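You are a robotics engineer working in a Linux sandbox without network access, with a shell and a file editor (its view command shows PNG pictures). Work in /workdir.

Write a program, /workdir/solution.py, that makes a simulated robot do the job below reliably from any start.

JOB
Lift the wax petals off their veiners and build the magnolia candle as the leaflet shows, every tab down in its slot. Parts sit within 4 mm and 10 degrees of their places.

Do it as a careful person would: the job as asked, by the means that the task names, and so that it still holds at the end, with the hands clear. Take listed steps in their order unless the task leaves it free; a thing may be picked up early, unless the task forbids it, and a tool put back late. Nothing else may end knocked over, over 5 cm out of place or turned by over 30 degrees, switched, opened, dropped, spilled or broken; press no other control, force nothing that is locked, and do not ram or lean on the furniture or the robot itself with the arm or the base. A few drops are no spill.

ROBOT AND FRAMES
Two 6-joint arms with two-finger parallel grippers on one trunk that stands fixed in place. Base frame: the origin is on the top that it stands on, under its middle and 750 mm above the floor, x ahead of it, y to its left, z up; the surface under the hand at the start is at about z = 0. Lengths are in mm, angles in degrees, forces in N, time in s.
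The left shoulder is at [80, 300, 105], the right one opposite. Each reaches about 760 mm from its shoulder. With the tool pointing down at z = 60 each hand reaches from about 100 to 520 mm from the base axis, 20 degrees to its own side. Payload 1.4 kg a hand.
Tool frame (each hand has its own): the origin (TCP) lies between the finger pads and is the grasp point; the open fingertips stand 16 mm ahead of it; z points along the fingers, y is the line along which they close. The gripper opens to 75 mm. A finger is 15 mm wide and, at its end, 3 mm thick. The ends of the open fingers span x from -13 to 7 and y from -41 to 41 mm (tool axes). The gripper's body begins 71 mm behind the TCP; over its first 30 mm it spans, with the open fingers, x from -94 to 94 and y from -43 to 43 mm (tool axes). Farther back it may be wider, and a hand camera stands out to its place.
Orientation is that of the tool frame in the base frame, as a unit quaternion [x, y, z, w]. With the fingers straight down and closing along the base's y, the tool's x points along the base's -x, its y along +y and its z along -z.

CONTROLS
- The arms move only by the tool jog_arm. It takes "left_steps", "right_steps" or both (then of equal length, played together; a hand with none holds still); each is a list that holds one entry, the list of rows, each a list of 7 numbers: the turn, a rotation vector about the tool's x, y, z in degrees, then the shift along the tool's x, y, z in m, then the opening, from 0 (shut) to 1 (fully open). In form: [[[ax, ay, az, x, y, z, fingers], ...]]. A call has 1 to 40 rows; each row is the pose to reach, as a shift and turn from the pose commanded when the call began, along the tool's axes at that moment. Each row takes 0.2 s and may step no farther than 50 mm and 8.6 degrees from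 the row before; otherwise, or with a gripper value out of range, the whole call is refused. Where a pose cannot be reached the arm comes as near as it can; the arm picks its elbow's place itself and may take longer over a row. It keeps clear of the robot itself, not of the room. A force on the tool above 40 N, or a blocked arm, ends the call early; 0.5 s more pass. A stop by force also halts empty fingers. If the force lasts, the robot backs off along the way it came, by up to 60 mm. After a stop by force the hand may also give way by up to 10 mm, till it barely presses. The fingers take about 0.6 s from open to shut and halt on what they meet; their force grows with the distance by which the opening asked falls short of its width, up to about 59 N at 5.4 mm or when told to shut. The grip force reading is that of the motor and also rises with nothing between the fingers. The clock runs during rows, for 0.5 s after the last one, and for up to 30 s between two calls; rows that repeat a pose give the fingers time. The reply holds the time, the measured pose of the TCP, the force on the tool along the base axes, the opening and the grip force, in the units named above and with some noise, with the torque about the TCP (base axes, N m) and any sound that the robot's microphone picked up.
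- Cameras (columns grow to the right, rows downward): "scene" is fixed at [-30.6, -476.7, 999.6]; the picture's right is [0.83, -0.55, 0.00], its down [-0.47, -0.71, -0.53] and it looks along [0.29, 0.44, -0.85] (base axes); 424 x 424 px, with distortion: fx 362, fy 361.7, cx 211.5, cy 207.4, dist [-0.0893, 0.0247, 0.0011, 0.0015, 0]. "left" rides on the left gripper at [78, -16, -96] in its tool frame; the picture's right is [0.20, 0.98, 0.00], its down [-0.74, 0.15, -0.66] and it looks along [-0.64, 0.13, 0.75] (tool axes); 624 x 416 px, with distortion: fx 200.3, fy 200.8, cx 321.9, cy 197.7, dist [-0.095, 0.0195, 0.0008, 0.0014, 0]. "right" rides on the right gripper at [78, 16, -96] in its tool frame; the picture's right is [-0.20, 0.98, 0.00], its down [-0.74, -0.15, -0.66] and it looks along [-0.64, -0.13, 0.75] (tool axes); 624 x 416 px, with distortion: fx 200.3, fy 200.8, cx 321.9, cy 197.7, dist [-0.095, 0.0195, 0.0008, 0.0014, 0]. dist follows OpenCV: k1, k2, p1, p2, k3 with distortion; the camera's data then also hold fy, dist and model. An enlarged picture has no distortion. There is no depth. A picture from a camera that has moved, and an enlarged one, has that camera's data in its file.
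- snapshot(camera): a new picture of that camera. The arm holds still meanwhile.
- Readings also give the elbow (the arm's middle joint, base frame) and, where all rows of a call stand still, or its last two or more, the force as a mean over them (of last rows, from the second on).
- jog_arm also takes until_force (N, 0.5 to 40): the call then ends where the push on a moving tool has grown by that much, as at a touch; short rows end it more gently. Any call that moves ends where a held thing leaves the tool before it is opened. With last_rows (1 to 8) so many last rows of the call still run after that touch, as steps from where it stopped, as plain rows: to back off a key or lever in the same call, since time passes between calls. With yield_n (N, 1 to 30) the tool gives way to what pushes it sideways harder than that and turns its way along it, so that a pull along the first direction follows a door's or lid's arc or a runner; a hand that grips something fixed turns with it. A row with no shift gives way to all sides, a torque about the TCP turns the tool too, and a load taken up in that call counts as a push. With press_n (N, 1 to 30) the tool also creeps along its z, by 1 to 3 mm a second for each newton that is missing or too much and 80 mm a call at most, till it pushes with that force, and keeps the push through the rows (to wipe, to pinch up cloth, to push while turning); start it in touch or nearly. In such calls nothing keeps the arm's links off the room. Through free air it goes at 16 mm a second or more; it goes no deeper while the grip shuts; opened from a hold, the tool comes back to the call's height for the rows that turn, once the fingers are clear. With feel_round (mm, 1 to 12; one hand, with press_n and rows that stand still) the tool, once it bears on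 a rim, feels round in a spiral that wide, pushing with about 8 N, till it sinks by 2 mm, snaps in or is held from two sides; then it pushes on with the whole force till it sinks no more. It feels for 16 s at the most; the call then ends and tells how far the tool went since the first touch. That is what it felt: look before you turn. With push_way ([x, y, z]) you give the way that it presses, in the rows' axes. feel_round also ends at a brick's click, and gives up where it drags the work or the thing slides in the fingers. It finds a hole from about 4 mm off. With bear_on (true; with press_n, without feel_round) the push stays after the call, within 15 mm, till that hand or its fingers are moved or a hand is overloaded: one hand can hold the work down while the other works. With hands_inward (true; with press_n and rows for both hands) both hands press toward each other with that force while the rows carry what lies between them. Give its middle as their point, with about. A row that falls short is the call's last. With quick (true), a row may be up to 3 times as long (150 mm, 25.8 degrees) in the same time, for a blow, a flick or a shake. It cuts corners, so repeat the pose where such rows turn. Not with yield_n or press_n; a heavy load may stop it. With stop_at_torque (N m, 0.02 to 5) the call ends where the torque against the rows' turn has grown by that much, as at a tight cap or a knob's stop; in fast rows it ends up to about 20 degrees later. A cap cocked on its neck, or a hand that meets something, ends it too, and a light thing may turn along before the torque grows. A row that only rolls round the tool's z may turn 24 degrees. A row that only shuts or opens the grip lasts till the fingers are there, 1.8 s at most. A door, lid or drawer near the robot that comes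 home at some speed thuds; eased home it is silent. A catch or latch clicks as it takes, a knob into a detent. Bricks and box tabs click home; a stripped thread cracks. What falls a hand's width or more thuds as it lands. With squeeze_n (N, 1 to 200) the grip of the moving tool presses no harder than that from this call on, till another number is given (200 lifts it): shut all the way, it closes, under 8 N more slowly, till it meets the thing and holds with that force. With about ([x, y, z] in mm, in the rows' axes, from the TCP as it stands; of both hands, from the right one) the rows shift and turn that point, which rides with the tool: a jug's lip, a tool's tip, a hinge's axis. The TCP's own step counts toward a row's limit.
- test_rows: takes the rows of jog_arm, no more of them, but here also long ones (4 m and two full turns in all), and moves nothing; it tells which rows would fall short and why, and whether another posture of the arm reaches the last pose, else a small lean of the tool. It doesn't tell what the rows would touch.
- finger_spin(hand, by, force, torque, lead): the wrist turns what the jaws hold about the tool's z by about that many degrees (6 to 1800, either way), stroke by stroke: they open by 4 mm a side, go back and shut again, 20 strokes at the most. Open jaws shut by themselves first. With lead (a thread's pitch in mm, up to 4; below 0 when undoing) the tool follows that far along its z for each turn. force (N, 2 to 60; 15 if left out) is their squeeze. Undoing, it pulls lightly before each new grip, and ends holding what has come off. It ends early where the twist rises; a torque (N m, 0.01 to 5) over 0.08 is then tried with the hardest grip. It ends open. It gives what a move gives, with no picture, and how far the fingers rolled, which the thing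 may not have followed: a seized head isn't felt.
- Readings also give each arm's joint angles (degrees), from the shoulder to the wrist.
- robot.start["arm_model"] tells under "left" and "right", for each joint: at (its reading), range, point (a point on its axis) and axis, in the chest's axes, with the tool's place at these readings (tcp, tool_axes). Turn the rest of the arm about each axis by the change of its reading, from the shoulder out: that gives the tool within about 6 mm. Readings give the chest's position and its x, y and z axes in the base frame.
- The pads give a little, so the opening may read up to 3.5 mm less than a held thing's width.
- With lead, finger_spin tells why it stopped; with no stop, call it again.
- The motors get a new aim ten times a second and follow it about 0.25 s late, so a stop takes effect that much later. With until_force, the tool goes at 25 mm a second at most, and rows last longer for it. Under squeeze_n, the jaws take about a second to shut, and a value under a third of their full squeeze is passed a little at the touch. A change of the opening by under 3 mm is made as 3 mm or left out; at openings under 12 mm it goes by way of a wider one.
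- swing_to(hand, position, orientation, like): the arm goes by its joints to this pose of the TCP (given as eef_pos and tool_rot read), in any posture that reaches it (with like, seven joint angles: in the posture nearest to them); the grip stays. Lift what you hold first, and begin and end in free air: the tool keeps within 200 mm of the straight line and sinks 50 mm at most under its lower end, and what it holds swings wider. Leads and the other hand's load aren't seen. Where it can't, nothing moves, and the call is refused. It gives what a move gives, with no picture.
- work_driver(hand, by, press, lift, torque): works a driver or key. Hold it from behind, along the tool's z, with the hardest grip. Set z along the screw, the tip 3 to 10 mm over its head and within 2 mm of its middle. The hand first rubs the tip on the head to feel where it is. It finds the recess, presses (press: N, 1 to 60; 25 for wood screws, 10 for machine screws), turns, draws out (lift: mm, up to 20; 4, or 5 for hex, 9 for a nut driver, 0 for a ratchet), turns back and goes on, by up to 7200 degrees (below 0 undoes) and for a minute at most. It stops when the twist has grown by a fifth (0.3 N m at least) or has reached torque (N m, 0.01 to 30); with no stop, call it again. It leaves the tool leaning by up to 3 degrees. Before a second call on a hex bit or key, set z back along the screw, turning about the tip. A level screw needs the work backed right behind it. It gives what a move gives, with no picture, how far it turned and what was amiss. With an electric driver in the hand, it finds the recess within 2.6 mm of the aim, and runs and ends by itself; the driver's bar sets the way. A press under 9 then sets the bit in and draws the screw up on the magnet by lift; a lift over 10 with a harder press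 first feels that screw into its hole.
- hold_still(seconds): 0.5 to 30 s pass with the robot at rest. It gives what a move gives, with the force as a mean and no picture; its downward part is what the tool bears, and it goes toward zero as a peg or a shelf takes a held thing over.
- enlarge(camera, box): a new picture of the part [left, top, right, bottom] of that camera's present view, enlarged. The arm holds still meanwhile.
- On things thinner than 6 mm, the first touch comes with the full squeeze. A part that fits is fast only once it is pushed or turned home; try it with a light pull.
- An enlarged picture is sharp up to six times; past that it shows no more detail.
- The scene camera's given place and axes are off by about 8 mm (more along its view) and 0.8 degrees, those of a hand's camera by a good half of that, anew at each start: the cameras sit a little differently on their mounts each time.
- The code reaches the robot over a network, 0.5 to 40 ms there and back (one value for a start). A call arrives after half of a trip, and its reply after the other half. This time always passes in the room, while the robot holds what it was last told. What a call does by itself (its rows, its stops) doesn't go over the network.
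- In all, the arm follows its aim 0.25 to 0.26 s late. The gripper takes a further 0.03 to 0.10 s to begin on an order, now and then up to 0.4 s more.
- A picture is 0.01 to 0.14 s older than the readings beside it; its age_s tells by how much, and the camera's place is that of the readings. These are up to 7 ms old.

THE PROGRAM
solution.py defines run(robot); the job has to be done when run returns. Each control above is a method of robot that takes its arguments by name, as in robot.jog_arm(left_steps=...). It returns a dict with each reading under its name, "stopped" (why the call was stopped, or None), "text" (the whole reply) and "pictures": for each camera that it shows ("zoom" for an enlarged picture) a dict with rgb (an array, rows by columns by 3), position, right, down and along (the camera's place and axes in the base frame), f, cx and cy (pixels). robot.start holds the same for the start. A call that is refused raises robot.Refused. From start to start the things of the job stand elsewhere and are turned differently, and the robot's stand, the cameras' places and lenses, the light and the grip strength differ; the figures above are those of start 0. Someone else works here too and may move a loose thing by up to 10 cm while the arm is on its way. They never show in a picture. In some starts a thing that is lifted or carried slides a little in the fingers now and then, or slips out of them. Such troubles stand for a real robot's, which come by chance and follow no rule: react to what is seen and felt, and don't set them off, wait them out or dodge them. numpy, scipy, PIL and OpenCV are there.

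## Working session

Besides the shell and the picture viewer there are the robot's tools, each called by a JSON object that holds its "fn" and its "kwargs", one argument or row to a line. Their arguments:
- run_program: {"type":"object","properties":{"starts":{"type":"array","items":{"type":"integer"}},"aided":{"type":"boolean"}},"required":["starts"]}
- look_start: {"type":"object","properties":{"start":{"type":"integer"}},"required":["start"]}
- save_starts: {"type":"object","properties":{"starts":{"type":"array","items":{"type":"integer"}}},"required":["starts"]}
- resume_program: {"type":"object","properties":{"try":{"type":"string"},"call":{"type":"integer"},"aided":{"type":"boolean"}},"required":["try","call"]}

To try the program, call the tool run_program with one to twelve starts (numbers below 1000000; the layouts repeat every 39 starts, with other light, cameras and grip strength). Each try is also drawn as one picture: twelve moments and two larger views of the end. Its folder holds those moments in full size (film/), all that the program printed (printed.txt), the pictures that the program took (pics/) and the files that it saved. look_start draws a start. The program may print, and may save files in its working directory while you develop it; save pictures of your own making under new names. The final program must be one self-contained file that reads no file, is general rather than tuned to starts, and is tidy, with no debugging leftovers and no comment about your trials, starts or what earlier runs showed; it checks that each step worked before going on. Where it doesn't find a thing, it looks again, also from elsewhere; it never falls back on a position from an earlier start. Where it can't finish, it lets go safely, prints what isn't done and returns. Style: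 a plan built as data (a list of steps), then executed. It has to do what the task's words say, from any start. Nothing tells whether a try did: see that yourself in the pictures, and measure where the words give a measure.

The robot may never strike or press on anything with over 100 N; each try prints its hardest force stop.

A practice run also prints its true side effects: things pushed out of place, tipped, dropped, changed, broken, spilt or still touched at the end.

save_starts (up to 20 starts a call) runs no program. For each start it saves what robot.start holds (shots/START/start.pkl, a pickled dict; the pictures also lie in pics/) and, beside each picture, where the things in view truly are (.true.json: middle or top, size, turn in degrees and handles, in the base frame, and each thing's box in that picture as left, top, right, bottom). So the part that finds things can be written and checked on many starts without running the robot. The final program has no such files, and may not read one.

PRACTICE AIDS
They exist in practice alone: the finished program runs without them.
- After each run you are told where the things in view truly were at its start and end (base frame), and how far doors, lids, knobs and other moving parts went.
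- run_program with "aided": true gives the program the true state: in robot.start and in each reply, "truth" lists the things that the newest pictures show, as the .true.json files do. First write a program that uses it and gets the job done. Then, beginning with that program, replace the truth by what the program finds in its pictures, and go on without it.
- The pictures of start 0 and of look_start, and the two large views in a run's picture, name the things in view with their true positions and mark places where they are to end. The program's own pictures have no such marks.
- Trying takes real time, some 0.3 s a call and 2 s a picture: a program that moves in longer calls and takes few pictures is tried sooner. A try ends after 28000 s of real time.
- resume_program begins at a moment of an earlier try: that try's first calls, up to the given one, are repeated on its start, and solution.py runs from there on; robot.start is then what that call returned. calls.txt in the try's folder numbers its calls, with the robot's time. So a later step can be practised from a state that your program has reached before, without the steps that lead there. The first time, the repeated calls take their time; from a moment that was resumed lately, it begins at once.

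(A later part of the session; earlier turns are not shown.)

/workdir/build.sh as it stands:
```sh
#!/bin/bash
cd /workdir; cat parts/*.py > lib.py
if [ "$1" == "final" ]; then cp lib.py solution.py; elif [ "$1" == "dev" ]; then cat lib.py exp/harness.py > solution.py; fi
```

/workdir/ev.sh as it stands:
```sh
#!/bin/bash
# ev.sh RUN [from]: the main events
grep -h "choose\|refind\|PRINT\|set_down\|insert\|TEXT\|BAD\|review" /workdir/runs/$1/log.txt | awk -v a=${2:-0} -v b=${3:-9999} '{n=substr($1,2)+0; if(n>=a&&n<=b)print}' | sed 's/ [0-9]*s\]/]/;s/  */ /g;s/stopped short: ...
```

```bash
cd /workdir && cat parts/a_geometry* parts/b_arm* parts/c_room*
```

```text
"""Builds the magnolia candle: white petals, then the heart, then pink petals.

The hand cameras fit shape models to the outlines that they see. That calibrates the arms on
the flower base, finds the parts, and measures each held part against its slot before it goes in.
Lengths are in mm and angles in degrees; a pose is a 4 x 4 matrix, a twist is (radians, mm).
"""
import functools
import itertools
from dataclasses import dataclass, replace

import cv2
import numpy as np
from scipy.interpolate import CubicSpline
from scipy.ndimage import gaussian_filter1d
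from scipy.optimize import least_squares
from scipy.spatial.transform import Rotation

cv2.setNumThreads(1)


class Setback(Exception):
    """A step went wrong in a way that a fresh look and another try may mend."""


# ---------------------------------------------------------------- geometry

DOWN = np.diag([-1.0, 1.0, -1.0])
UP = np.array([0.0, 0.0, 1.0])


def rot(axis, degrees):
    angle = np.radians(np.asarray(degrees, float))
    i = "xyz".index(axis)
    j, k = (i + 1) % 3, (i + 2) % 3
    R = np.zeros(angle.shape + (3, 3))
    R[..., i, i] = 1
    R[..., j, j] = R[..., k, k] = np.cos(angle)
    R[..., k, j] = np.sin(angle)
    R[..., j, k] = -R[..., k, j]
    return R


def pose(R=np.eye(3), at=(0, 0, 0)):
    at = np.asarray(at, float)
    T = np.zeros(np.broadcast_shapes(R.shape[:-2], at.shape[:-1]) + (4, 4))
    T[..., :3, :3], T[..., :3, 3], T[..., 3, 3] = R, at, 1
    return T


def inv(T):
    R = np.swapaxes(T[..., :3, :3], -1, -2)
    return pose(R, -(R @ T[..., :3, 3:])[..., 0])


def apply(T, points):
    """Maps one point or a list of points through one pose or a stack of poses."""
    points = np.asarray(points, float)
    if points.ndim == 1:
        return T[..., :3, :3] @ points + T[..., :3, 3]
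    return points @ np.swapaxes(T[..., :3, :3], -1, -2) + T[..., None, :3, 3]


def raised(T, height):
    return pose(at=np.multiply.outer(height, UP)) @ T


def from_twist(twist):
    return pose(Rotation.from_rotvec(twist[..., :3]).as_matrix(), twist[..., 3:])


def to_twist(T):
    return np.concatenate([Rotation.from_matrix(T[..., :3, :3]).as_rotvec(), T[..., :3, 3]], -1)


def adjoint(T):
    """Carries a twist from the frame T to the frame in which T is given."""
    R = T[:3, :3]
    return np.block([[R, np.zeros((3, 3))], [np.cross(T[:3, 3], R.T).T, R]])


def spread(degrees, mm):
    """Covariance of a twist, from its standard deviations."""
    return np.diag(np.r_[np.radians(degrees) * np.ones(3), mm * np.ones(3)] ** 2)


def norm(v):
    return np.linalg.norm(v, axis=-1)


def unit(v):
    return v / np.maximum(norm(v), 1e-9)[..., None]


def angle_between(a, b):
    return np.degrees(np.arccos(np.clip((unit(a) * unit(b)).sum(-1), -1, 1)))


def heading(T):
    return np.degrees(np.arctan2(T[..., 1, 0], T[..., 0, 0]))


def grid(*axes):
    """All combinations of the given values, one row each."""
    return np.stack(np.meshgrid(*axes, indexing="ij"), -1).reshape(-1, len(axes)).astype(float)


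# ---------------------------------------------------------------- arms

SIDES = {"left": 1.0, "right": -1.0}
UPPER_ARM, FOREARM, WRIST = 264.0, np.array([245.0, 0, 60]), 74.0
WRIST_TO_TCP = np.array([44.0, 0, 166.3])
JOINT_LOW = np.array([-140.0, -60, 2, -88, -75, -118])
JOINT_HIGH = np.array([140.0, 118, 170, 88, 75, 118])
FULL_OPENING = 75.0
JOINT_SCATTER = 0.12        # how far friction lets a joint stop from where it was sent
JOINT_SETS = np.array(list(itertools.product([False, True], repeat=6)))


def chain(side, q):
    """Elbow, wrist and tool pose at the joint angles q."""
    R = rot("z", q[..., 0])
    shoulder = [60, 300 * side, 105] + R @ [20, 0, 0]
    R = R @ rot("y", q[..., 1])
    elbow = shoulder + R @ [0, 0, UPPER_ARM]
    R = R @ rot("y", q[..., 2] - 90)
    wrist = elbow + R @ FOREARM
    R = R @ rot("y", q[..., 3] - 90)
    wrist = wrist - R @ [0, 0, WRIST]
    R = R @ rot("x", q[..., 4]) @ DOWN @ rot("z", q[..., 5])
    return elbow, wrist, pose(R, wrist + R @ WRIST_TO_TCP)


def forward(side, q):
    return chain(side, q)[2]


def inverse(side, T):
    """Joint angles for the tool pose T; NaN where it is out of reach."""
    x, y, z = np.moveaxis(apply(T, -WRIST_TO_TCP) - [60, 300 * side, 105], -1, 0)
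    yaw = np.arctan2(y, x)
    Q = rot("z", -np.degrees(yaw)) @ T[..., :3, :3] @ DOWN
    lean = np.arctan2(Q[..., 0, 2], Q[..., 2, 2])
    out, up = np.hypot(x, y) - 20 + WRIST * np.sin(lean), z + WRIST * np.cos(lean)
    forearm = norm(FOREARM)
    cosine = (out ** 2 + up ** 2 - UPPER_ARM ** 2 - forearm ** 2) / (2 * UPPER_ARM * forearm)
    bend = np.arccos(np.where(abs(cosine) <= 1, cosine, np.nan))
    lift = np.arctan2(out, up) - np.arctan2(forearm * np.sin(bend), UPPER_ARM + forearm * cosine)
    elbow = bend + np.arctan2(FOREARM[2], FOREARM[0])
    return np.degrees(np.stack([yaw, lift, elbow, lean + np.pi - lift - elbow,
                                np.arcsin(np.clip(-Q[..., 1, 2], -1, 1)),
                                -np.arctan2(Q[..., 1, 0], Q[..., 1, 1])], -1))


def margin(q):
    """Degrees left before the nearest joint limit."""
    return np.nan_to_num(np.minimum(q - JOINT_LOW, JOINT_HIGH - q).min(-1), nan=-99.0)


def camera_pose(data):
    return pose(np.c_[data["right"], data["down"], data["along"]], data["position"])


class Arm:
    """One arm. Joint angles are as the motors read them, poses are calibrated."""

    def __init__(self, robot, name):
        self.robot, self.name, self.side = robot, name, SIDES[name]
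        self.offsets, self.mount_error = np.zeros(6), np.zeros(6)
        self.band_bias, self.balance = np.zeros((2, 6)), np.ones(3, np.float32)
        self.opening = FULL_OPENING
        self.read(robot.start)
        self.command, self.in_step = self.q, False
        self.lens = robot.start["pictures"][name]
        self.nominal_mount = inv(forward(self.side, self.q)) @ camera_pose(self.lens)

    def read(self, reply):
        s, j = self.side, reply[self.name + "_joint angles"]
        q = np.array([-s * j[0], j[1], j[3], j[4], s * (j[5] - 90), -s * j[6]])
        tcp = forward(s, q)[:3, 3]
        J = (forward(s, q + 0.01 * np.eye(6))[:, :3, 3] - tcp) / 0.01
        self.q = q + J @ np.linalg.solve(J.T @ J + 4 * np.eye(3), reply[self.name + "_eef_pos"] - tcp)
        self.width = reply[self.name + "_gripper_width"]

    @property
    def mount(self):
        return self.nominal_mount @ from_twist(self.mount_error)

    def tool(self, q=None):
        return forward(self.side, (self.q if q is None else q) + self.offsets)

    def solve(self, T):
        return inverse(self.side, T) - self.offsets

    def band(self, q, direction):
        """How far the command must lead each joint for it to move against its friction."""
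        reach = norm(chain(self.side, q)[1][..., :2] - [60, 300 * self.side])
        half = np.zeros_like(q) + [0.36, 0, 0.75, 0.7, 0.65, 0.58]
        half[..., 1] = np.clip(0.1 + 0.0026 * reach, 0.5, 1.5)
        bias = self.band_bias
        return direction * (half + (bias[0] - bias[1]) / 2) + bias.mean(0)

    def synchronise(self):
        """Makes the robot's commanded pose known: the pose where the arm stands. If it can't, the next move will."""
        T, s = forward(self.side, self.q), self.side
        q = self.command = self.q
        try:
            self.read(self.robot.swing_to(
                hand=self.name, position=T[:3, 3].tolist(),
                orientation=Rotation.from_matrix(T[:3, :3]).as_quat().tolist(),
                like=[float(a) for a in (-s * q[0], q[1], 0, q[2], q[3], 90 + s * q[4], -s * q[5])]))
            self.in_step = True
        except self.robot.Refused:
            self.in_step = False
            self.read(self.robot.hold_still(seconds=0.5))

    def as_rows(self, commands):
        twists = to_twist(inv(forward(self.side, self.command)) @ forward(self.side, commands))
        rows = np.c_[np.degrees(twists[:, :3]), twists[:, 3:] / 1000, np.full(len(twists), self.opening / FULL_OPENING)]
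        return {self.name + "_steps": [rows.tolist()]}

    def can_follow(self, waypoints):
        """Asks the robot, which keeps clear of itself, whether it would go all the way through these waypoints."""
        legs = [np.linspace(a, b, int(self.steps(a, b, 20, 6)) + 2) for a, b in zip([self.q, *waypoints], waypoints)]
        path = np.concatenate([leg + self.band(leg, np.sign(leg[-1] - leg[0])) for leg in legs])
        path = np.clip(path[np.linspace(0, len(path) - 1, 40).astype(int)], JOINT_LOW + 0.5, JOINT_HIGH - 0.5)
        try:
            return "would meet" not in self.robot.test_rows(**self.as_rows(path))["text"]
        except self.robot.Refused:
            return True

    def send(self, commands, **options):
        """Plays joint commands as rows; raises Setback if the robot didn't follow them all."""
        rows = []
        for a, b in zip([self.command, *commands], commands):
            parts = int(self.steps(a, b, 44, 8.0) + 1)
            rows += list(np.linspace(a, b, parts + 1)[1:])
        for first in range(0, len(rows), 21):
            chunk = np.array(rows[first:first + 21])
            try:
                reply = self.robot.jog_arm(**self.as_rows(chunk), **options)
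            except self.robot.Refused as refusal:
                self.synchronise()
                raise Setback(f"a move was refused: {refusal}")
            self.read(reply)
            self.command = chunk[-1]
            if reply["stopped"] or "short by" in reply["text"]:
                self.synchronise()
                raise Setback(f"the {self.name} arm stopped short: {reply['stopped']}")

    def steps(self, a, b, mm, degrees):
        """Length of the joint move from a to b, in steps of at most the given size."""
        T = forward(self.side, np.linspace(a, b, 5))
        twists = to_twist(inv(T[:-1]) @ T[1:])
        return 4 * max(norm(twists[:, 3:]).max() / mm, np.degrees(norm(twists[:, :3])).max() / degrees)

    def follow(self, waypoints, pace=36.0, rest=2):
        """Moves through joint waypoints at up to pace mm a row, leading each joint by its friction."""
        start, commands, direction = self.q, [], np.zeros(6)
        for a, b in zip([start, *waypoints], waypoints):
            direction = np.where(abs(b - a) > 0.02, np.sign(b - a), direction)
            parts = int(self.steps(a, b, pace, min(7.0, pace / 2.5)) + 1)
            path = np.linspace(a, b, parts + 1)[1 if commands else 0:]
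            commands += list(path + self.band(path, direction))
        self.send(commands + commands[-1:] * rest)
        moved = (direction != 0) & (abs(self.q - start) > 0.08) & (rest > 0)
        lag = np.clip(self.command - self.q - self.band(self.q, direction), -0.3, 0.3)
        self.band_bias[0] += 0.35 * lag * (moved & (direction > 0))
        self.band_bias[1] += 0.35 * lag * (moved & (direction < 0))
        self.band_bias = np.clip(self.band_bias, -0.5, 0.5)
        if not self.in_step:
            self.synchronise()

    def rates(self, frame):
        """Turn and shift of a frame that rides on the tool, per degree of each joint, in base axes."""
        here, moved = self.tool() @ frame, self.tool(self.q + 0.01 * np.eye(6)) @ frame
        turns = Rotation.from_matrix(moved[:, :3, :3] @ here[:3, :3].T).as_rotvec(degrees=True)
        return np.c_[turns, moved[:, :3, 3] - here[:3, 3]].T / 0.01

    def miss(self, frame, goal):
        """Turn (degrees) and shift that would bring a frame on the tool to its goal."""
        here = self.tool() @ frame
        turn = Rotation.from_matrix(goal[:3, :3] @ here[:3, :3].T).as_rotvec(degrees=True)
        return np.r_[turn, goal[:3, 3] - here[:3, 3]]

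    def correction(self, frame, goal, tolerance):
        """The joint move that best mends the miss, given that every joint that moves adds scatter."""
        J, miss = self.rates(frame) / tolerance[:, None], self.miss(frame, goal) / tolerance
        sets = J * JOINT_SETS[:, None, :]
        moves = np.linalg.pinv(sets) @ miss
        moves = np.clip(self.q + moves, JOINT_LOW + 1.5, JOINT_HIGH - 1.5) - self.q
        cost = norm(moves @ J.T - miss) ** 2 + JOINT_SCATTER ** 2 * (sets ** 2).sum((1, 2))
        best = cost[1:].argmin() + 1
        return moves[best] * JOINT_SETS[best]

    def settle(self, frame, goal, tolerance, tries=6):
        """Nudges a frame on the tool to within tolerance (turns, then shifts) of its goal."""
        tolerance, shove = np.asarray(tolerance, float), np.zeros(6)
        for _ in range(tries):
            if (abs(self.miss(frame, goal)) <= tolerance).all():
                return
            before, move = self.q, self.correction(frame, goal, tolerance)
            self.follow([before + move + np.sign(move) * (shove - 0.04) * (abs(move) > 0.04)], pace=6, rest=1)
            shove = np.where((abs(move) > 0.02) & (abs(self.q - before) < 0.04), shove + 0.1, 0)
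            self.expect(frame, goal, 6)

    def expect(self, frame, goal, mm):
        if norm(self.miss(frame, goal)[3:]) > mm:
            raise Setback(f"something is in the {self.name} hand's way")

    def move(self, frame, goal, pace=8):
        """A short move that takes a frame on the tool to its goal."""
        q = self.solve(goal @ inv(frame))
        if margin(q) < -1.5:
            raise Setback(f"the {self.name} arm can't reach that pose")
        self.follow([np.clip(q, JOINT_LOW + 1.2, JOINT_HIGH - 1.2)], pace, rest=1)

    def set_fingers(self, opening, **options):
        self.opening = float(np.clip(opening, 0, FULL_OPENING))
        self.send([self.q + self.band(self.q, 0)] * 6, **options)


# ---------------------------------------------------------------- room

# A finger's cross-sections in the tool frame: z, x of its back and front, y of its inner and outer face.
FINGER = np.array([[15.2, -4.75, 5.7, 0.15, 2.8], [13.7, -6.06, 6.75, 0.09, 3.0], [4, -14.9, 6.7, 0.07, 4.8],
                   [-3, -20.9, 6.7, 0.24, 6.06], [-10, -27.3, 6.5, 0.73, 7.35], [-20, -36.3, 6.7, 1.33, 10.8],
                   [-32, -47.2, 6.7, 2.06, 15.95], [-42, -71, 6.7, 2, 21], [-50, -92, 6.7, 2, 25],
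                   [-68, -94, 6.7, 2, 27]])
CELL, CORNER, CELLS = 4.0, np.array([-160.0, -900.0]), (240, 450)
CELL_CENTRES = np.float32(CORNER + CELL * (grid(*map(np.arange, CELLS)) + 0.5)).reshape(*CELLS, 2)
LEVELS = (1.0, 9, 17, 24, 47, 60, 75, 100)      # what reaches over 24 may have a thin tip as high as a veiner's
TALL = 1000.0
ROBOT_BODY = (((60, 300), 45, 150), ((60, -300), 45, 150), ((0, 0), 42, 80), ((-60, 0), 55, TALL))


def finger_points(opening):
    points = []
    for z, back, front, _, thickness in FINGER[:7]:
        across = np.linspace(back, front, int((front - back) / 10) + 2)
        outer = opening / 2 + thickness
        points += [grid(across, [-outer, outer], [z]), grid(across[[0, -1]], [-opening / 2, opening / 2], [z])]
    return np.concatenate(points)


def palm_points(side, opening):
    outer = opening / 2 + 26
    return np.concatenate([
        grid([-45, -20, 6], [-outer, outer], [-42]),
        grid([-59], [5 - outer, 22 - outer, outer - 22, outer - 5], [-37]),
        grid([-75], [-outer, 22 - outer, outer - 22, outer], [-43]),
        grid([-94], np.linspace(-outer, outer, 8), [-50, -72]),
        grid([-50, 10], np.linspace(-1, 1, 5) * max(outer, 43), [-70]),
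        grid([-75, -15], [-25, 25], [-110, -150]),
        grid([84], [-16 * side - 12, -16 * side + 12], [-92]),
        grid([68, 101], [-16 * side - 12, -16 * side + 12], [-108]),
        grid([20, 45], [-10 * side], [-115])])


def arm_points(side, q):
    """Points round the elbow, the wrist and the wrist's motor."""
    elbow, wrist, _ = chain(side, q)
    R = rot("z", q[..., 0]) @ rot("y", q[..., 1:4].sum(-1) - 180)
    ring = grid([-35, 35], [-35, 35], [0])
    return np.concatenate([elbow[..., None, :] + ring, wrist[..., None, :] + ring,
                           apply(pose(R, wrist), grid([100], [-28, 28], [-35, 70]))], -2)


def from_segment(points, a, b):
    along = np.subtract(b, a)
    share = np.clip(((points - a) * along).sum(-1) / (along ** 2).sum(-1), 0, 1)
    return norm(points - a - share[..., None] * along)


def body_room(side, q, opening):
    """How far the hand stays from what the robot keeps it off: base plates, shoulders, the mast and the upper arm."""
    elbow, _, T = chain(side, q)
    near = norm(abs(T[:, None, :2, 3]) - [[60, 300], [0, 0]]).min(-1) < 260
    points = apply(T[near], np.r_[finger_points(opening)[:16:3], palm_points(side, opening)])
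    shoulder = [60, 300 * side, 105] + rot("z", q[near, :1]) @ [20, 0, 0]
    mirrored, room = np.where([0, 1, 0], abs(points), points), np.full(len(q), 60.0)
    room[near] = np.min([(abs(mirrored - [60, 300, 0]) - [38, 111, 60]).max(-1),
                         from_segment(mirrored, (60, 300, 0), (60, 300, 105)) - 56,
                         from_segment(points, (5, 0, 0), (5, 0, 67)) - 37,
                         from_segment(points, (5, 0, 67), (-154, 0, 500)) - 22,
                         from_segment(points, shoulder, elbow[near, None]) - 40], (0, 2))
    return room


def cells(points):
    index = ((points[..., :2] - CORNER) * (1 / CELL)).astype(int)
    return np.clip(index[..., 0], 0, CELLS[0] - 1), np.clip(index[..., 1], 0, CELLS[1] - 1)


def disc(point, radius):
    x, y = CELL_CENTRES[:, :1, 0] - point[0], CELL_CENTRES[:1, :, 1] - point[1]
    return x ** 2 + y ** 2 < radius ** 2


def widened(heights, mm):
    size = 2 * round(mm / CELL) + 1
    return cv2.dilate(heights, cv2.getStructuringElement(cv2.MORPH_ELLIPSE, (size, size)))


def open_room(heights):
    """Distance from each cell to the nearest that isn't bare table."""
    return cv2.distanceTransform(np.uint8(heights == 0), cv2.DIST_L2, 5) * CELL


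class Room:
    """Heights of what stands on the table: a place is free from where bare table shows through it."""

    def __init__(self):
        x, y = np.moveaxis(CELL_CENTRES, -1, 0)
        # Only the air between and above the hands' home places is taken as free unseen.
        self.unseen = np.where((abs(y) < 430) & (x < 560), np.maximum(95, 1.5 * (x - 440)), TALL).astype(np.float32)
        self.seen = np.full(CELLS, TALL, np.float32)

    def carve(self, picture, bare):
        for level in LEVELS:
            index = np.nonzero(self.seen > level)
            points = np.c_[CELL_CENTRES[index], np.full(len(index[0]), level)]
            free = picture.lookup(bare, points) > 0
            self.seen[index[0][free], index[1][free]] = level if level > LEVELS[0] else 0

    def heights(self):
        heights = np.minimum(self.seen, self.unseen)
        for foot, radius, height in ROBOT_BODY:
            heights[disc(foot, radius)] = height
        return heights


class Obstacles:
    """A height map made ready for checking one arm's postures against it."""

    def __init__(self, arm, heights):
        self.arm, self.heights = arm, heights
        self.tight, self.medium, self.wide = (widened(heights, mm) for mm in (4, 8, 20))
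        self.walls = np.where(disc((60, 300 * arm.side), 100), 0, self.medium)

    @staticmethod
    def above(heights, points):
        return (points[..., 2] - heights[cells(points)]).min(-1)

    def hand_room(self, q, opening, finger_map, palm_map):
        arm = self.arm
        T = arm.tool(q)
        palm = np.minimum(self.above(palm_map, apply(T, palm_points(arm.side, opening))),
                          self.above(self.walls, arm_points(arm.side, q + arm.offsets)) - 35)
        return self.above(finger_map, apply(T, finger_points(opening))), palm

    def in_transit(self, q, opening, load=None, narrow=False):
        """Air under the lowest point of the hand and its load, with a wide berth as a rule."""
        heights = self.tight if narrow else self.wide
        air = np.minimum(*self.hand_room(q, opening, heights, heights))
        air[body_room(self.arm.side, q, opening) < (-3 if narrow else 10)] = -TALL
        if load is None:
            return air
        return np.minimum(air, self.above(heights, apply(self.arm.tool(q), load)))

    def lifted(self, q, height, load=None):
        """Postures that take the hand straight up from q, leaning outward about its lowest point where they must."""
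        arm, path = self.arm, []
        T, leans = arm.tool(q), np.arange(0, 50, 1.5)
        points = apply(T, [[0, 0, FINGER[0, 0]]] if load is None else load)
        pivot = points[points[:, 2].argmin()]
        swung = pose(rot("z", q[0]) @ rot("y", -leans) @ rot("z", -q[0]), pivot) @ pose(at=-pivot) @ T
        for rise in np.linspace(0, height, int(height / 20) + 2)[1:] if height > 0 else []:
            options = arm.solve(raised(swung, rise))
            fits = margin(options) > min(2.0, margin(q))
            if not fits.any():
                break
            path.append(options[fits.argmax()])
        return path

    def route(self, goal, opening, load=None):
        """Waypoints from the present posture to goal: up, across and down, as low as is safe; None if there are none."""
        arm = self.arm
        points = np.concatenate([finger_points(opening), palm_points(arm.side, opening)]
                                + ([] if load is None else [load]))
        lowest = [apply(arm.tool(q), points)[:, 2].min() for q in (arm.q, goal)]
        for narrow, folded, level in itertools.product((False, True), (False, True), (48, 70, 95, 120, 150, 190)):
            up, down = (self.lifted(q, level - low, load) for q, low in zip((arm.q, goal), lowest))
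            across = [([arm.q] + up)[-1], ([goal] + down)[-1]]
            if folded:
                across[1:1] = [np.r_[q[0], -8, 75, 80, 0, q[5]] for q in across]
            path = np.concatenate([np.linspace(a, b, int(arm.steps(a, b, 12, 4)) + 2)
                                   for a, b in zip(across, across[1:])])
            air = self.in_transit(path, opening, load, narrow)
            leaving = narrow * min(8, (air > 12).argmax())
            if air[leaving:].min() > 12:
                return up + across[1:-1] + down[::-1] + [goal]
        return None

    def viewpoints(self, target, distances, opening, load=None):
        """Safe postures that show the target clear of the hand, and the camera's place in each."""
        arm = self.arm
        yaw, lean, side = grid(np.arange(-180, 180, 20), np.arange(-10, 60, 12), np.arange(-48, 49, 12)).T
        bearing = np.degrees(np.arctan2(target[1] - 300 * arm.side, target[0] - 60))
        R = rot("z", bearing) @ rot("y", -lean) @ rot("x", side) @ DOWN @ rot("z", yaw)
        sights = unit(np.array([[0, -0.3, 1], [-0.4, -0.4, 1], [0.4, -0.4, 1], [0, -0.6, 1]]))
        spots = apply(arm.mount, np.concatenate([d * sights for d in distances]))
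        q = arm.solve(pose(R[:, None], target - spots @ R.transpose(0, 2, 1)).reshape(-1, 4, 4))
        q = q[(margin(q) > 4) & (abs(q[:, 0]) < 110)]
        q = q[self.in_transit(q, opening, load) > 20]
        return q, (arm.tool(q) @ arm.mount)[:, :3, 3]
```

```bash
cd /workdir && ls runs | tail -12 && W=150 ./ev.sh 039_start19 560 720; cat exp/st.py exp/q10.py; cat resume.sh
```

```text
035_start0
036_start12
037_start12
038_start12
039_start10
039_start13
039_start14
039_start15
039_start16
039_start17
039_start18
039_start19
[567] insert 3 pink right B phi -38 side 0
[587] C pink None [224 31 12] left B phi 46 side 0 cost 5 left 3.4
[599] set_down [ 191 -116 7] yaw 120 tilt 59 roll 0.0
[613] C pink None [ 189 -115 11] right A phi 28 side 0 cost 3 left 3.5
[627] insert 2 pink right A phi 28 side 0
[651] C pink None [ 484 -545 3 ] right B phi -118 side 0 PUSH [ 39 -23 0 ] cost 16 left 1.6
[666] C pink None [ 519 -553 5] right A phi -98 side -6 PUSH [ 39 -23 0 ] cost 16 left 1.6
[686] C pink None [ 545 -561 2] right B phi -100 side -11 PUSH [ 39 -23 0 ] cost 17 left 1.6
[704] C pink None [ 561 -563 11] right B phi -119 side -13 PUSH [ -0 -37 0] cost 17 left 1.6
import sys,pickle,base64,os;sys.path.insert(0,'/workdir')
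os.system('cd /workdir; cat parts/*.py exp/harness.py > /tmp/dev.py');sys.path.insert(0,'/tmp')
import dev
from dev import *
dev.log=lambda *a:None
def state(run,call):
    f=open('/workdir/runs/%s/states.pkl'%run,'rb');S={}
    try:
        while 1: c,b=pickle.load(f);S[c]=b
    except EOFError: pass
    c=max(k for k in S if k<=call)
    class R: start=None
    return dev._load(R,base64.b64encode(S[c]))[0]
def showmap(b,arm,centre,half=120,without=(),marks=()):
    h=b.obstacles(arm,without).heights;im=cv2.applyColorMap(np.uint8(np.clip(h*3,0,255)),cv2.COLORMAP_JET)
    im=cv2.resize(im,None,fx=12,fy=12,interpolation=cv2.INTER_NEAREST)
    for p in marks: cv2.circle(im,tuple(np.int32((p[:2]-CORNER)*3)[::-1].tolist()),2,(255,255,255),-1)
    i,j=np.int32((np.array(centre[:2])-CORNER)*3);return im[max(i-half*3,0):i+half*3,j-half*3:j+half*3][::-1,::-1]
g_=dev._g
from st import *
import time
b=state('034_start12',307)
part=min(b.loose(WHITE),key=lambda p:p.middle[0]);t=time.time();b.replan(WHITE);print(time.time()-t)
onward=b.planner.taking+np.minimum(b.planner.values(b.taken(WHITE))[0],400)
R=[r for r in b.takings(part,onward)+b.pushings(part,onward) if r.cost<np.inf];builtins.print(time.time()-t)
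for r in sorted(R,key=lambda r:r.cost)[:25]:
    T=[grasping_pose(WHITE,part.estimate.pose,r.grasp,h) for h in (HOVER,0)]
    if r.stroke is not None: T.append(pose(at=r.stroke)@T[-1])
    q=r.arm.solve(np.array(T));route=b.obstacles(r.arm).route(q[0],r.grasp.opening)
    builtins.print(r.arm.name,"%.1f"%r.cost,g_(r.grasp.pose)[:20],r.stroke if r.stroke is None else r.stroke.round(),q[1].round(),"route",route is not None,body_room(r.arm.side,q,r.grasp.opening).round())
Z=np.load('guard.npz');builtins.print(np.percentile(body_room(1,Z['bad'][:,:6],75),[1,5,25,50,75,95]))
#!/bin/bash
# resume.sh RUN:call[:calls to run] ... [hook.py]: dev build that goes on from the states saved at these calls
cd /workdir; ./build.sh dev
python3 - "$@" <<'P'
import sys,pickle,base64
R=[];hook=''
for a in sys.argv[1:]:
    if a.endswith('.py'): hook=open(a).read();continue
    run,call,*n=a.split(':');f=open('/workdir/runs/%s/states.pkl'%run,'rb');S={}
    try:
        while 1: c,b=pickle.load(f);S[c]=b
    except EOFError: pass
    c=max(k for k in S if k<=int(call));print(run,list(S),'resume at call',c);R.append((base64.b64encode(S[c]).decode(),c+int(n[0]) if n else 1200))
open('/workdir/solution.py','a').write('\nRESUME=%r\n'%R+hook)
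P
```

```bash
cd /workdir && W=150 ./ev.sh 039_start19 0 560; cat exp/harness.py; ls runs/039_start19 | head -20
```

```text
[165] C white None [288 44 14] left A phi 40 side 0 cost 5 left 5.4
[179] set_down [113 82 11] yaw -60 tilt 39 roll 0.0
[188] C white None [457 45 13] right A phi 40 side 0 cost 8 left 5.4
[206] insert 1 white right A phi 41 side 1
[251] C white None [114 82 13] right B phi 8 side 0 cost 4 left 4.3
[262] insert 4 white right B phi 7 side 0
[291] C white None [170 133 17] right B phi 16 side 0 cost 3 left 3.2
[302] insert 2 white right B phi 15 side -0
[323] C white None [474 319 9] left B phi 24 side 0 cost 3 left 2.1
[334] insert 0 white left B phi 24 side -1
[354] C white None [541 228 8 ] left A phi 67 side 0 TAB cost 5 left 1.1
[365] set_down [137 14 11] yaw -60 tilt 39 roll 0.0
[375] C white None [136 12 14 ] right B phi 0 side 0 cost 1 left 1.1
[388] insert 3 white right B phi 0 side 0
[406] check_seated -> white 3 0 [2 2 0 ] BAD true [316.0, -113.0, 39] yaw -108 tilt 4
[406] review 1
[408] review 5
[410] C heart None [ 439 -166 10] right B phi 0 side 0 cost 1 left 1.0
[420] insert 0 heart right B phi 0 side 1
[435] C pink None [ 67 -426 11] right A phi 28 side 0 cost 9 left 9.5
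[446] insert 1 pink right A phi 28 side -0
[463] C pink None [ 311 -256 9] right A phi 40 side 0 cost 8 left 8.3
[474] insert 0 pink right A phi 40 side 1
[492] C pink None [ 103 -129 14] right A phi 64 side 0 cost 8 left 7.4
[502] set_down [120 31 7] yaw 60 tilt 59 roll 0.0
[511] C pink None [122 31 16] left A phi 28 side 0 cost 7 left 7.4
[527] insert 4 pink left A phi 28 side -0
[547] C pink 4 [ 5 -17 36] right B phi -38 side 0 cost 6 left 5.8


# ================================================================ practice harness
import time, pickle, traceback, builtins
np.set_printoptions(precision=2, suppress=True, linewidth=200)
LIMIT=1700
RESUME=None
class _S: f=None; calls=0; t=0; n=0; last=None; b=None; depth=0; truth=None; pics=0; shots=[]; keep=[]
def log(*a):
    if _S.f is None: _S.f=open("log.txt","w")
    _S.f.write("[%d %.0fs] "%(_S.calls,_S.t)+" "*_S.depth+" ".join("%.2f"%x if isinstance(x,(float,np.floating)) else str(x) for x in a)+"\n");_S.f.flush()
def print(*a): log("PRINT",*a); builtins.print(*a)
class _Robot:
    def __init__(s,r): s.r=r;s.start=r.start;s.Refused=r.Refused
    def __getattr__(s,name):
        def call(**k):
            _S.calls+=1
            if _S.calls>LIMIT: raise RuntimeError('call limit')
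            r=getattr(s.r,name)(**k);_S.pics+=name in("snapshot","enlarge")
            if "time_s" in r: _S.t=r["time_s"];_S.last=r
            if r.get("truth"): _S.truth=r["truth"]
            if r.get("stopped"): log("STOPPED",name,r["stopped"])
            for line in r.get("text","").split("\n"):
                if any(w in line for w in("sound","thud","click","crack","short by","heard")): log("TEXT",line[:200])
            return r
        return call
def _att(T): return "yaw %.0f tilt %.1f roll %.1f"%(np.degrees(np.arctan2(-T[0,1],T[1,1])),np.degrees(np.arctan2(-T[2,0],T[2,2])),np.degrees(np.arcsin(np.clip(T[2,1],-1,1))))
def _g(G): return "%s phi %.0f side %.0f at %s"%("B" if G[0,0]>0 else "A",np.degrees(np.arctan2(G[0,2],-G[2,2])),np.degrees(np.arcsin(G[1,2])),apply(G,[0,0,FINGER_TIP]))
def _truth(kind,T):
    ts=[t for t in _S.truth or [] if kind.name in t["name"]]
    if not ts: return ""
    t=min(ts,key=lambda t:norm(np.array(t["centre"])-T[:3,3]));return "true %s yaw %s tilt %s"%(t["centre"],t["yaw"],t["tilt"])
def _wrap(cls,name,before=None,after=None):
    f=getattr(cls,name)
    def g(s,*a,**k):
        if before: log(name,*before(s,*a,**k))
        _S.depth+=1
        try: r=f(s,*a,**k)
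        finally: _S.depth-=1
        if after: log(name,"->",*after(s,r,*a,**k))
        return r
    setattr(cls,name,g)
_track=track
def track(picture,body,prior,cover,*a,**k):
    fit=_track(picture,body,prior,cover,*a,**k)
    if getattr(picture,"fits",None) is None: picture.call=_S.calls;picture.fits={};_flush();_S.shots.append(picture)
    key=body[0][0]
    if key not in picture.fits or fit.score>picture.fits[key][0].score or key in(WHITE.crown,PINK.crown): picture.fits[key]=(fit,body,cover,prior)
    return fit
def _flush():
    if _S.f is None: return _S.shots.clear()
    for p in _S.shots:
        rec=dict(q=p.q,offsets=p.arm.offsets,mount=p.arm.mount,way=p.way,command=p.command,arm=p.arm.name,camera=p.camera,tool=p.arm.tool(p.q),width=p.width,focal=p.focal,centre=p.centre,balance=p.arm.balance,jpg=cv2.imencode(".jpg",p.rgb[:,:,::-1],[1,97,cv2.IMWRITE_JPEG_SAMPLING_FACTOR,cv2.IMWRITE_JPEG_SAMPLING_FACTOR_444])[1],call=p.call,fits=[])
        for fit,body,cover,prior in p.fits.values():
            names=[("base" if m is BASE else next((k.name+(" crown" if m is k.crown else "") for k in SLOTS if m in(k.mesh,k.crown)),"fingers"),P) for m,P in body]
            rec["fits"].append(dict(body=names,pose=fit.pose,score=fit.score,prior=(prior.pose,prior.cov),uv=np.float32(p.project(apply(fit.pose,visible_outline(p,body,fit.pose,cover)[0])))))
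        with open("shots.pkl","ab") as f: pickle.dump(rec,f)
    _S.shots.clear()
def _force(s): return np.array(_S.last[s.arm.name+"_wrist_force"])
_wrap(Builder,"sight_base",after=lambda s,r,e:(s.arm.name,r,s.arm.q.round(),s.base[:2,3] if r else "",heading(s.base) if r else "",s.arm.offsets))
_wrap(Builder,"scan",before=lambda s,t,*a,**k:(t,))
_wrap(Builder,"identify",after=lambda s,r,k,p:(p,)+((s.parts[-1].kind.name,s.parts[-1].estimate.score,s.parts[-1].estimate.pose[:3,3],_att(s.parts[-1].estimate.pose)) if r else ("no",)))
_wrap(Builder,"inspect",after=lambda s,r,p,**k:(s.arm.name,p.kind.name,p in s.parts,p.estimate.score,p.estimate.pose[:3,3],_att(p.estimate.pose),"low",apply(p.estimate.pose,p.kind.mesh.vertices)[:,2].min(),_truth(p.kind,p.estimate.pose)))
_wrap(Builder,"choose",after=lambda s,r,k,ps:(k.name,r.part.slot,r.part.estimate.pose[:3,3],r.arm.name,_g(r.grasp.pose),"" if r.grasp.for_slots else "TAB" if r.stroke is None else "PUSH %s"%r.stroke,"cost %.1f left %.1f"%(s.rating(r),s.planner.to_finish[s.taken(k)])))
_wrap(Builder,"refind_base",before=lambda s:(s.base[:2,3],heading(s.base)),after=lambda s,r:(s.base[:2,3],heading(s.base)))
_wrap(Builder,"measure",after=lambda s,r,p,*a:(p.estimate.score,p.estimate.pose[:3,3],_att(p.estimate.pose),"low",apply(p.estimate.pose,p.kind.mesh.vertices)[:,2].min()))
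_wrap(Builder,"close_on",before=lambda s,p,g,T:(s.arm.q.round(),_g(inv(T)@s.arm.tool()),"F",_force(s)))
_wrap(Builder,"see_held",after=lambda s,r,*a:(s.grip.score,"w",s.arm.width,_g(inv(s.grip.pose)),*((lambda T:("foot",apply(T,s.held.kind.foot),_att(T)))(inv(_S.flower.pose@SLOTS[s.held.kind][_S.slot])@s.arm.tool()@s.grip.pose) if _S.slot is not None else ()),"F",_force(s)))
def _fl(s,r,*a): _S.flower=s.flower;return (s.flower.score,to_twist(inv(s.base)@s.flower.pose)*np.r_[[57.3]*3,1,1,1])
_wrap(Builder,"see_flower",after=_fl)
def _ins(s,slot,seat): _S.slot=slot;return (slot,s.held.kind.name,s.arm.name,_g(inv(s.grip.pose)))
_wrap(Builder,"enter",after=lambda s,r,o:(r,o))
_wrap(Builder,"review",before=lambda s,ps:(len(ps),))
_S.slot=None
_wrap(Builder,"insert",before=_ins)
def _fe(s,k): _S.slot=None;_save(s);return (k.name,"cpu %.0f pics %d"%(time.process_time(),_S.pics))
_wrap(Builder,"take_stock",before=_fe)
_wrap(Builder,"set_down",before=lambda s,goal,g:(goal[:3,3],_att(goal)))
_sw=seating_error
def seating_error(k,s,T):
    e=_sw(k,s,T)
    if e[1]>1e-6: _S.err[k,s]=np.array(e)
    return e
_S.err={}
_wrap(Builder,"check_seated",after=lambda s,r,ps:[x for p in ps for x in(p.kind.name[:5],p.slot,p.estimate.score,_S.err.get((p.kind,p.slot)),"BAD" if p in r else "ok",_truth(p.kind,s.placed(p)) if len(ps)==1 else "|")])
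_wrap(Builder,"back_off",before=lambda s:(s.arm.width,))
_wrap(Arm,"settle",after=lambda s,r,f,g,*a,**k:(s.miss(f,g),))
_S.way={}
_rd=Arm.read
def _read(s,r):
    q=getattr(s,"q",None);_rd(s,r)
    if q is not None:
        w=_S.way.setdefault(s.name,np.zeros(6));w[:]=np.clip(w+s.q-q,-.5,.5)
Arm.read=_read
_pi=Picture.__init__
def _pinit(s,arm,data):
    _pi(s,arm,data)
    s.way=_S.way.get(arm.name,np.zeros(6)).copy();s.command=arm.command
Picture.__init__=_pinit
import io,copy,zlib,base64
_IDS={id(k):("kind",i) for i,k in enumerate(SLOTS)};_IDS.update({id(g):("grasp",i,j) for i,k in enumerate(SLOTS) for j,g in enumerate(GRASPS[k])})
def _plain(x):
    if id(x) in _IDS: return ("ID",_IDS[id(x)])
    if isinstance(x,Arm): return ("ARM",x.name)
    if isinstance(x,(Part,Estimate,Grasp)): return ("OBJ",type(x).__name__,{k:_plain(v) for k,v in vars(x).items()})
    if isinstance(x,(list,tuple)): return ("SEQ",type(x).__name__,[_plain(v) for v in x])
    return ("RAW",x)
def _save(b):
    st=dict(call=_S.calls,step=_S.step,arms=[{k:v for k,v in vars(a).items() if k not in("robot","lens")} for a in b.arms],lens=[dict(a.lens,rgb=None) for a in b.arms],seen=b.room.seen,parking=[b.parking[a] for a in b.arms],rest={k:_plain(getattr(b,k)) for k in("arm","base","parts","blanks","searches","inspections","failures","grasp")})
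    with open("states.pkl","ab") as f: pickle.dump((_S.calls,zlib.compress(pickle.dumps(st))),f)
def _load(robot,blob):
    st=pickle.loads(zlib.decompress(base64.b64decode(blob)));b=Builder.__new__(Builder);b.arms=[]
    for d,l in zip(st["arms"],st["lens"]):
        a=Arm.__new__(Arm);vars(a).update(d);a.robot=robot;a.in_step=True;a.lens=dict(l,rgb=np.zeros((416,624,3),np.uint8));b.arms.append(a)
    def real(x):
        if x[0]=="ID": k=list(SLOTS)[x[1][1]];return k if x[1][0]=="kind" else GRASPS[k][min(x[1][2],len(GRASPS[k])-1)]
        if x[0]=="ARM": return next(a for a in b.arms if a.name==x[1])
        if x[0]=="OBJ": c=globals()[x[1]];o=c.__new__(c);vars(o).update({k:real(v) for k,v in x[2].items()});return o
        if x[0]=="SEQ": return getattr(builtins,x[1])(real(v) for v in x[2])
        return x[1]
    ini=Arm.__init__;arms=b.arms;Arm.__init__=lambda s,*a:None;Builder.__init__(b,robot);Arm.__init__=ini;b.arms=arms
    vars(b).update({k:real(v) for k,v in st["rest"].items()});b.failures=[f for f in b.failures if not isinstance(f[2],Grasp)];b.room.seen=st["seen"];b.parking=dict(zip(b.arms,st["parking"]));_S.calls=st["call"]
    return b,st["step"]
_co=carry_out
def carry_out(b,step):
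    _S.step=step.name;return _co(b,step)
def _resumed(robot):
    global Builder,LIMIT
    def off(e):
        b=_load(robot,e[0])[0];q=[a.q for a in b.arms]
        for a in b.arms: a.read(robot.start)
        return sum(abs(a.q-p).sum() for a,p in zip(b.arms,q))
    blob,LIMIT=min(RESUME,key=off)
    b,name=_load(robot,blob);del PLAN[:[s.name for s in PLAN].index(name)];b.arm.read(robot.hold_still(seconds=.5));_S.b=b;hook(b);cls=Builder
    class Builder(cls):
        def __new__(c,*a): return b
    _run(robot)
def hook(b): pass
_run=run
def run(robot):
    try: (_resumed if RESUME else _run)(_Robot(robot))
    except Exception: log(traceback.format_exc());builtins.print(traceback.format_exc()[-600:])
    _flush();log("END cpu %.0f pics %d"%(time.process_time(),_S.pics))
calls.txt
film
film.png
log.txt
pics
printed.txt
shots.pkl
solution.py
states.pkl
```

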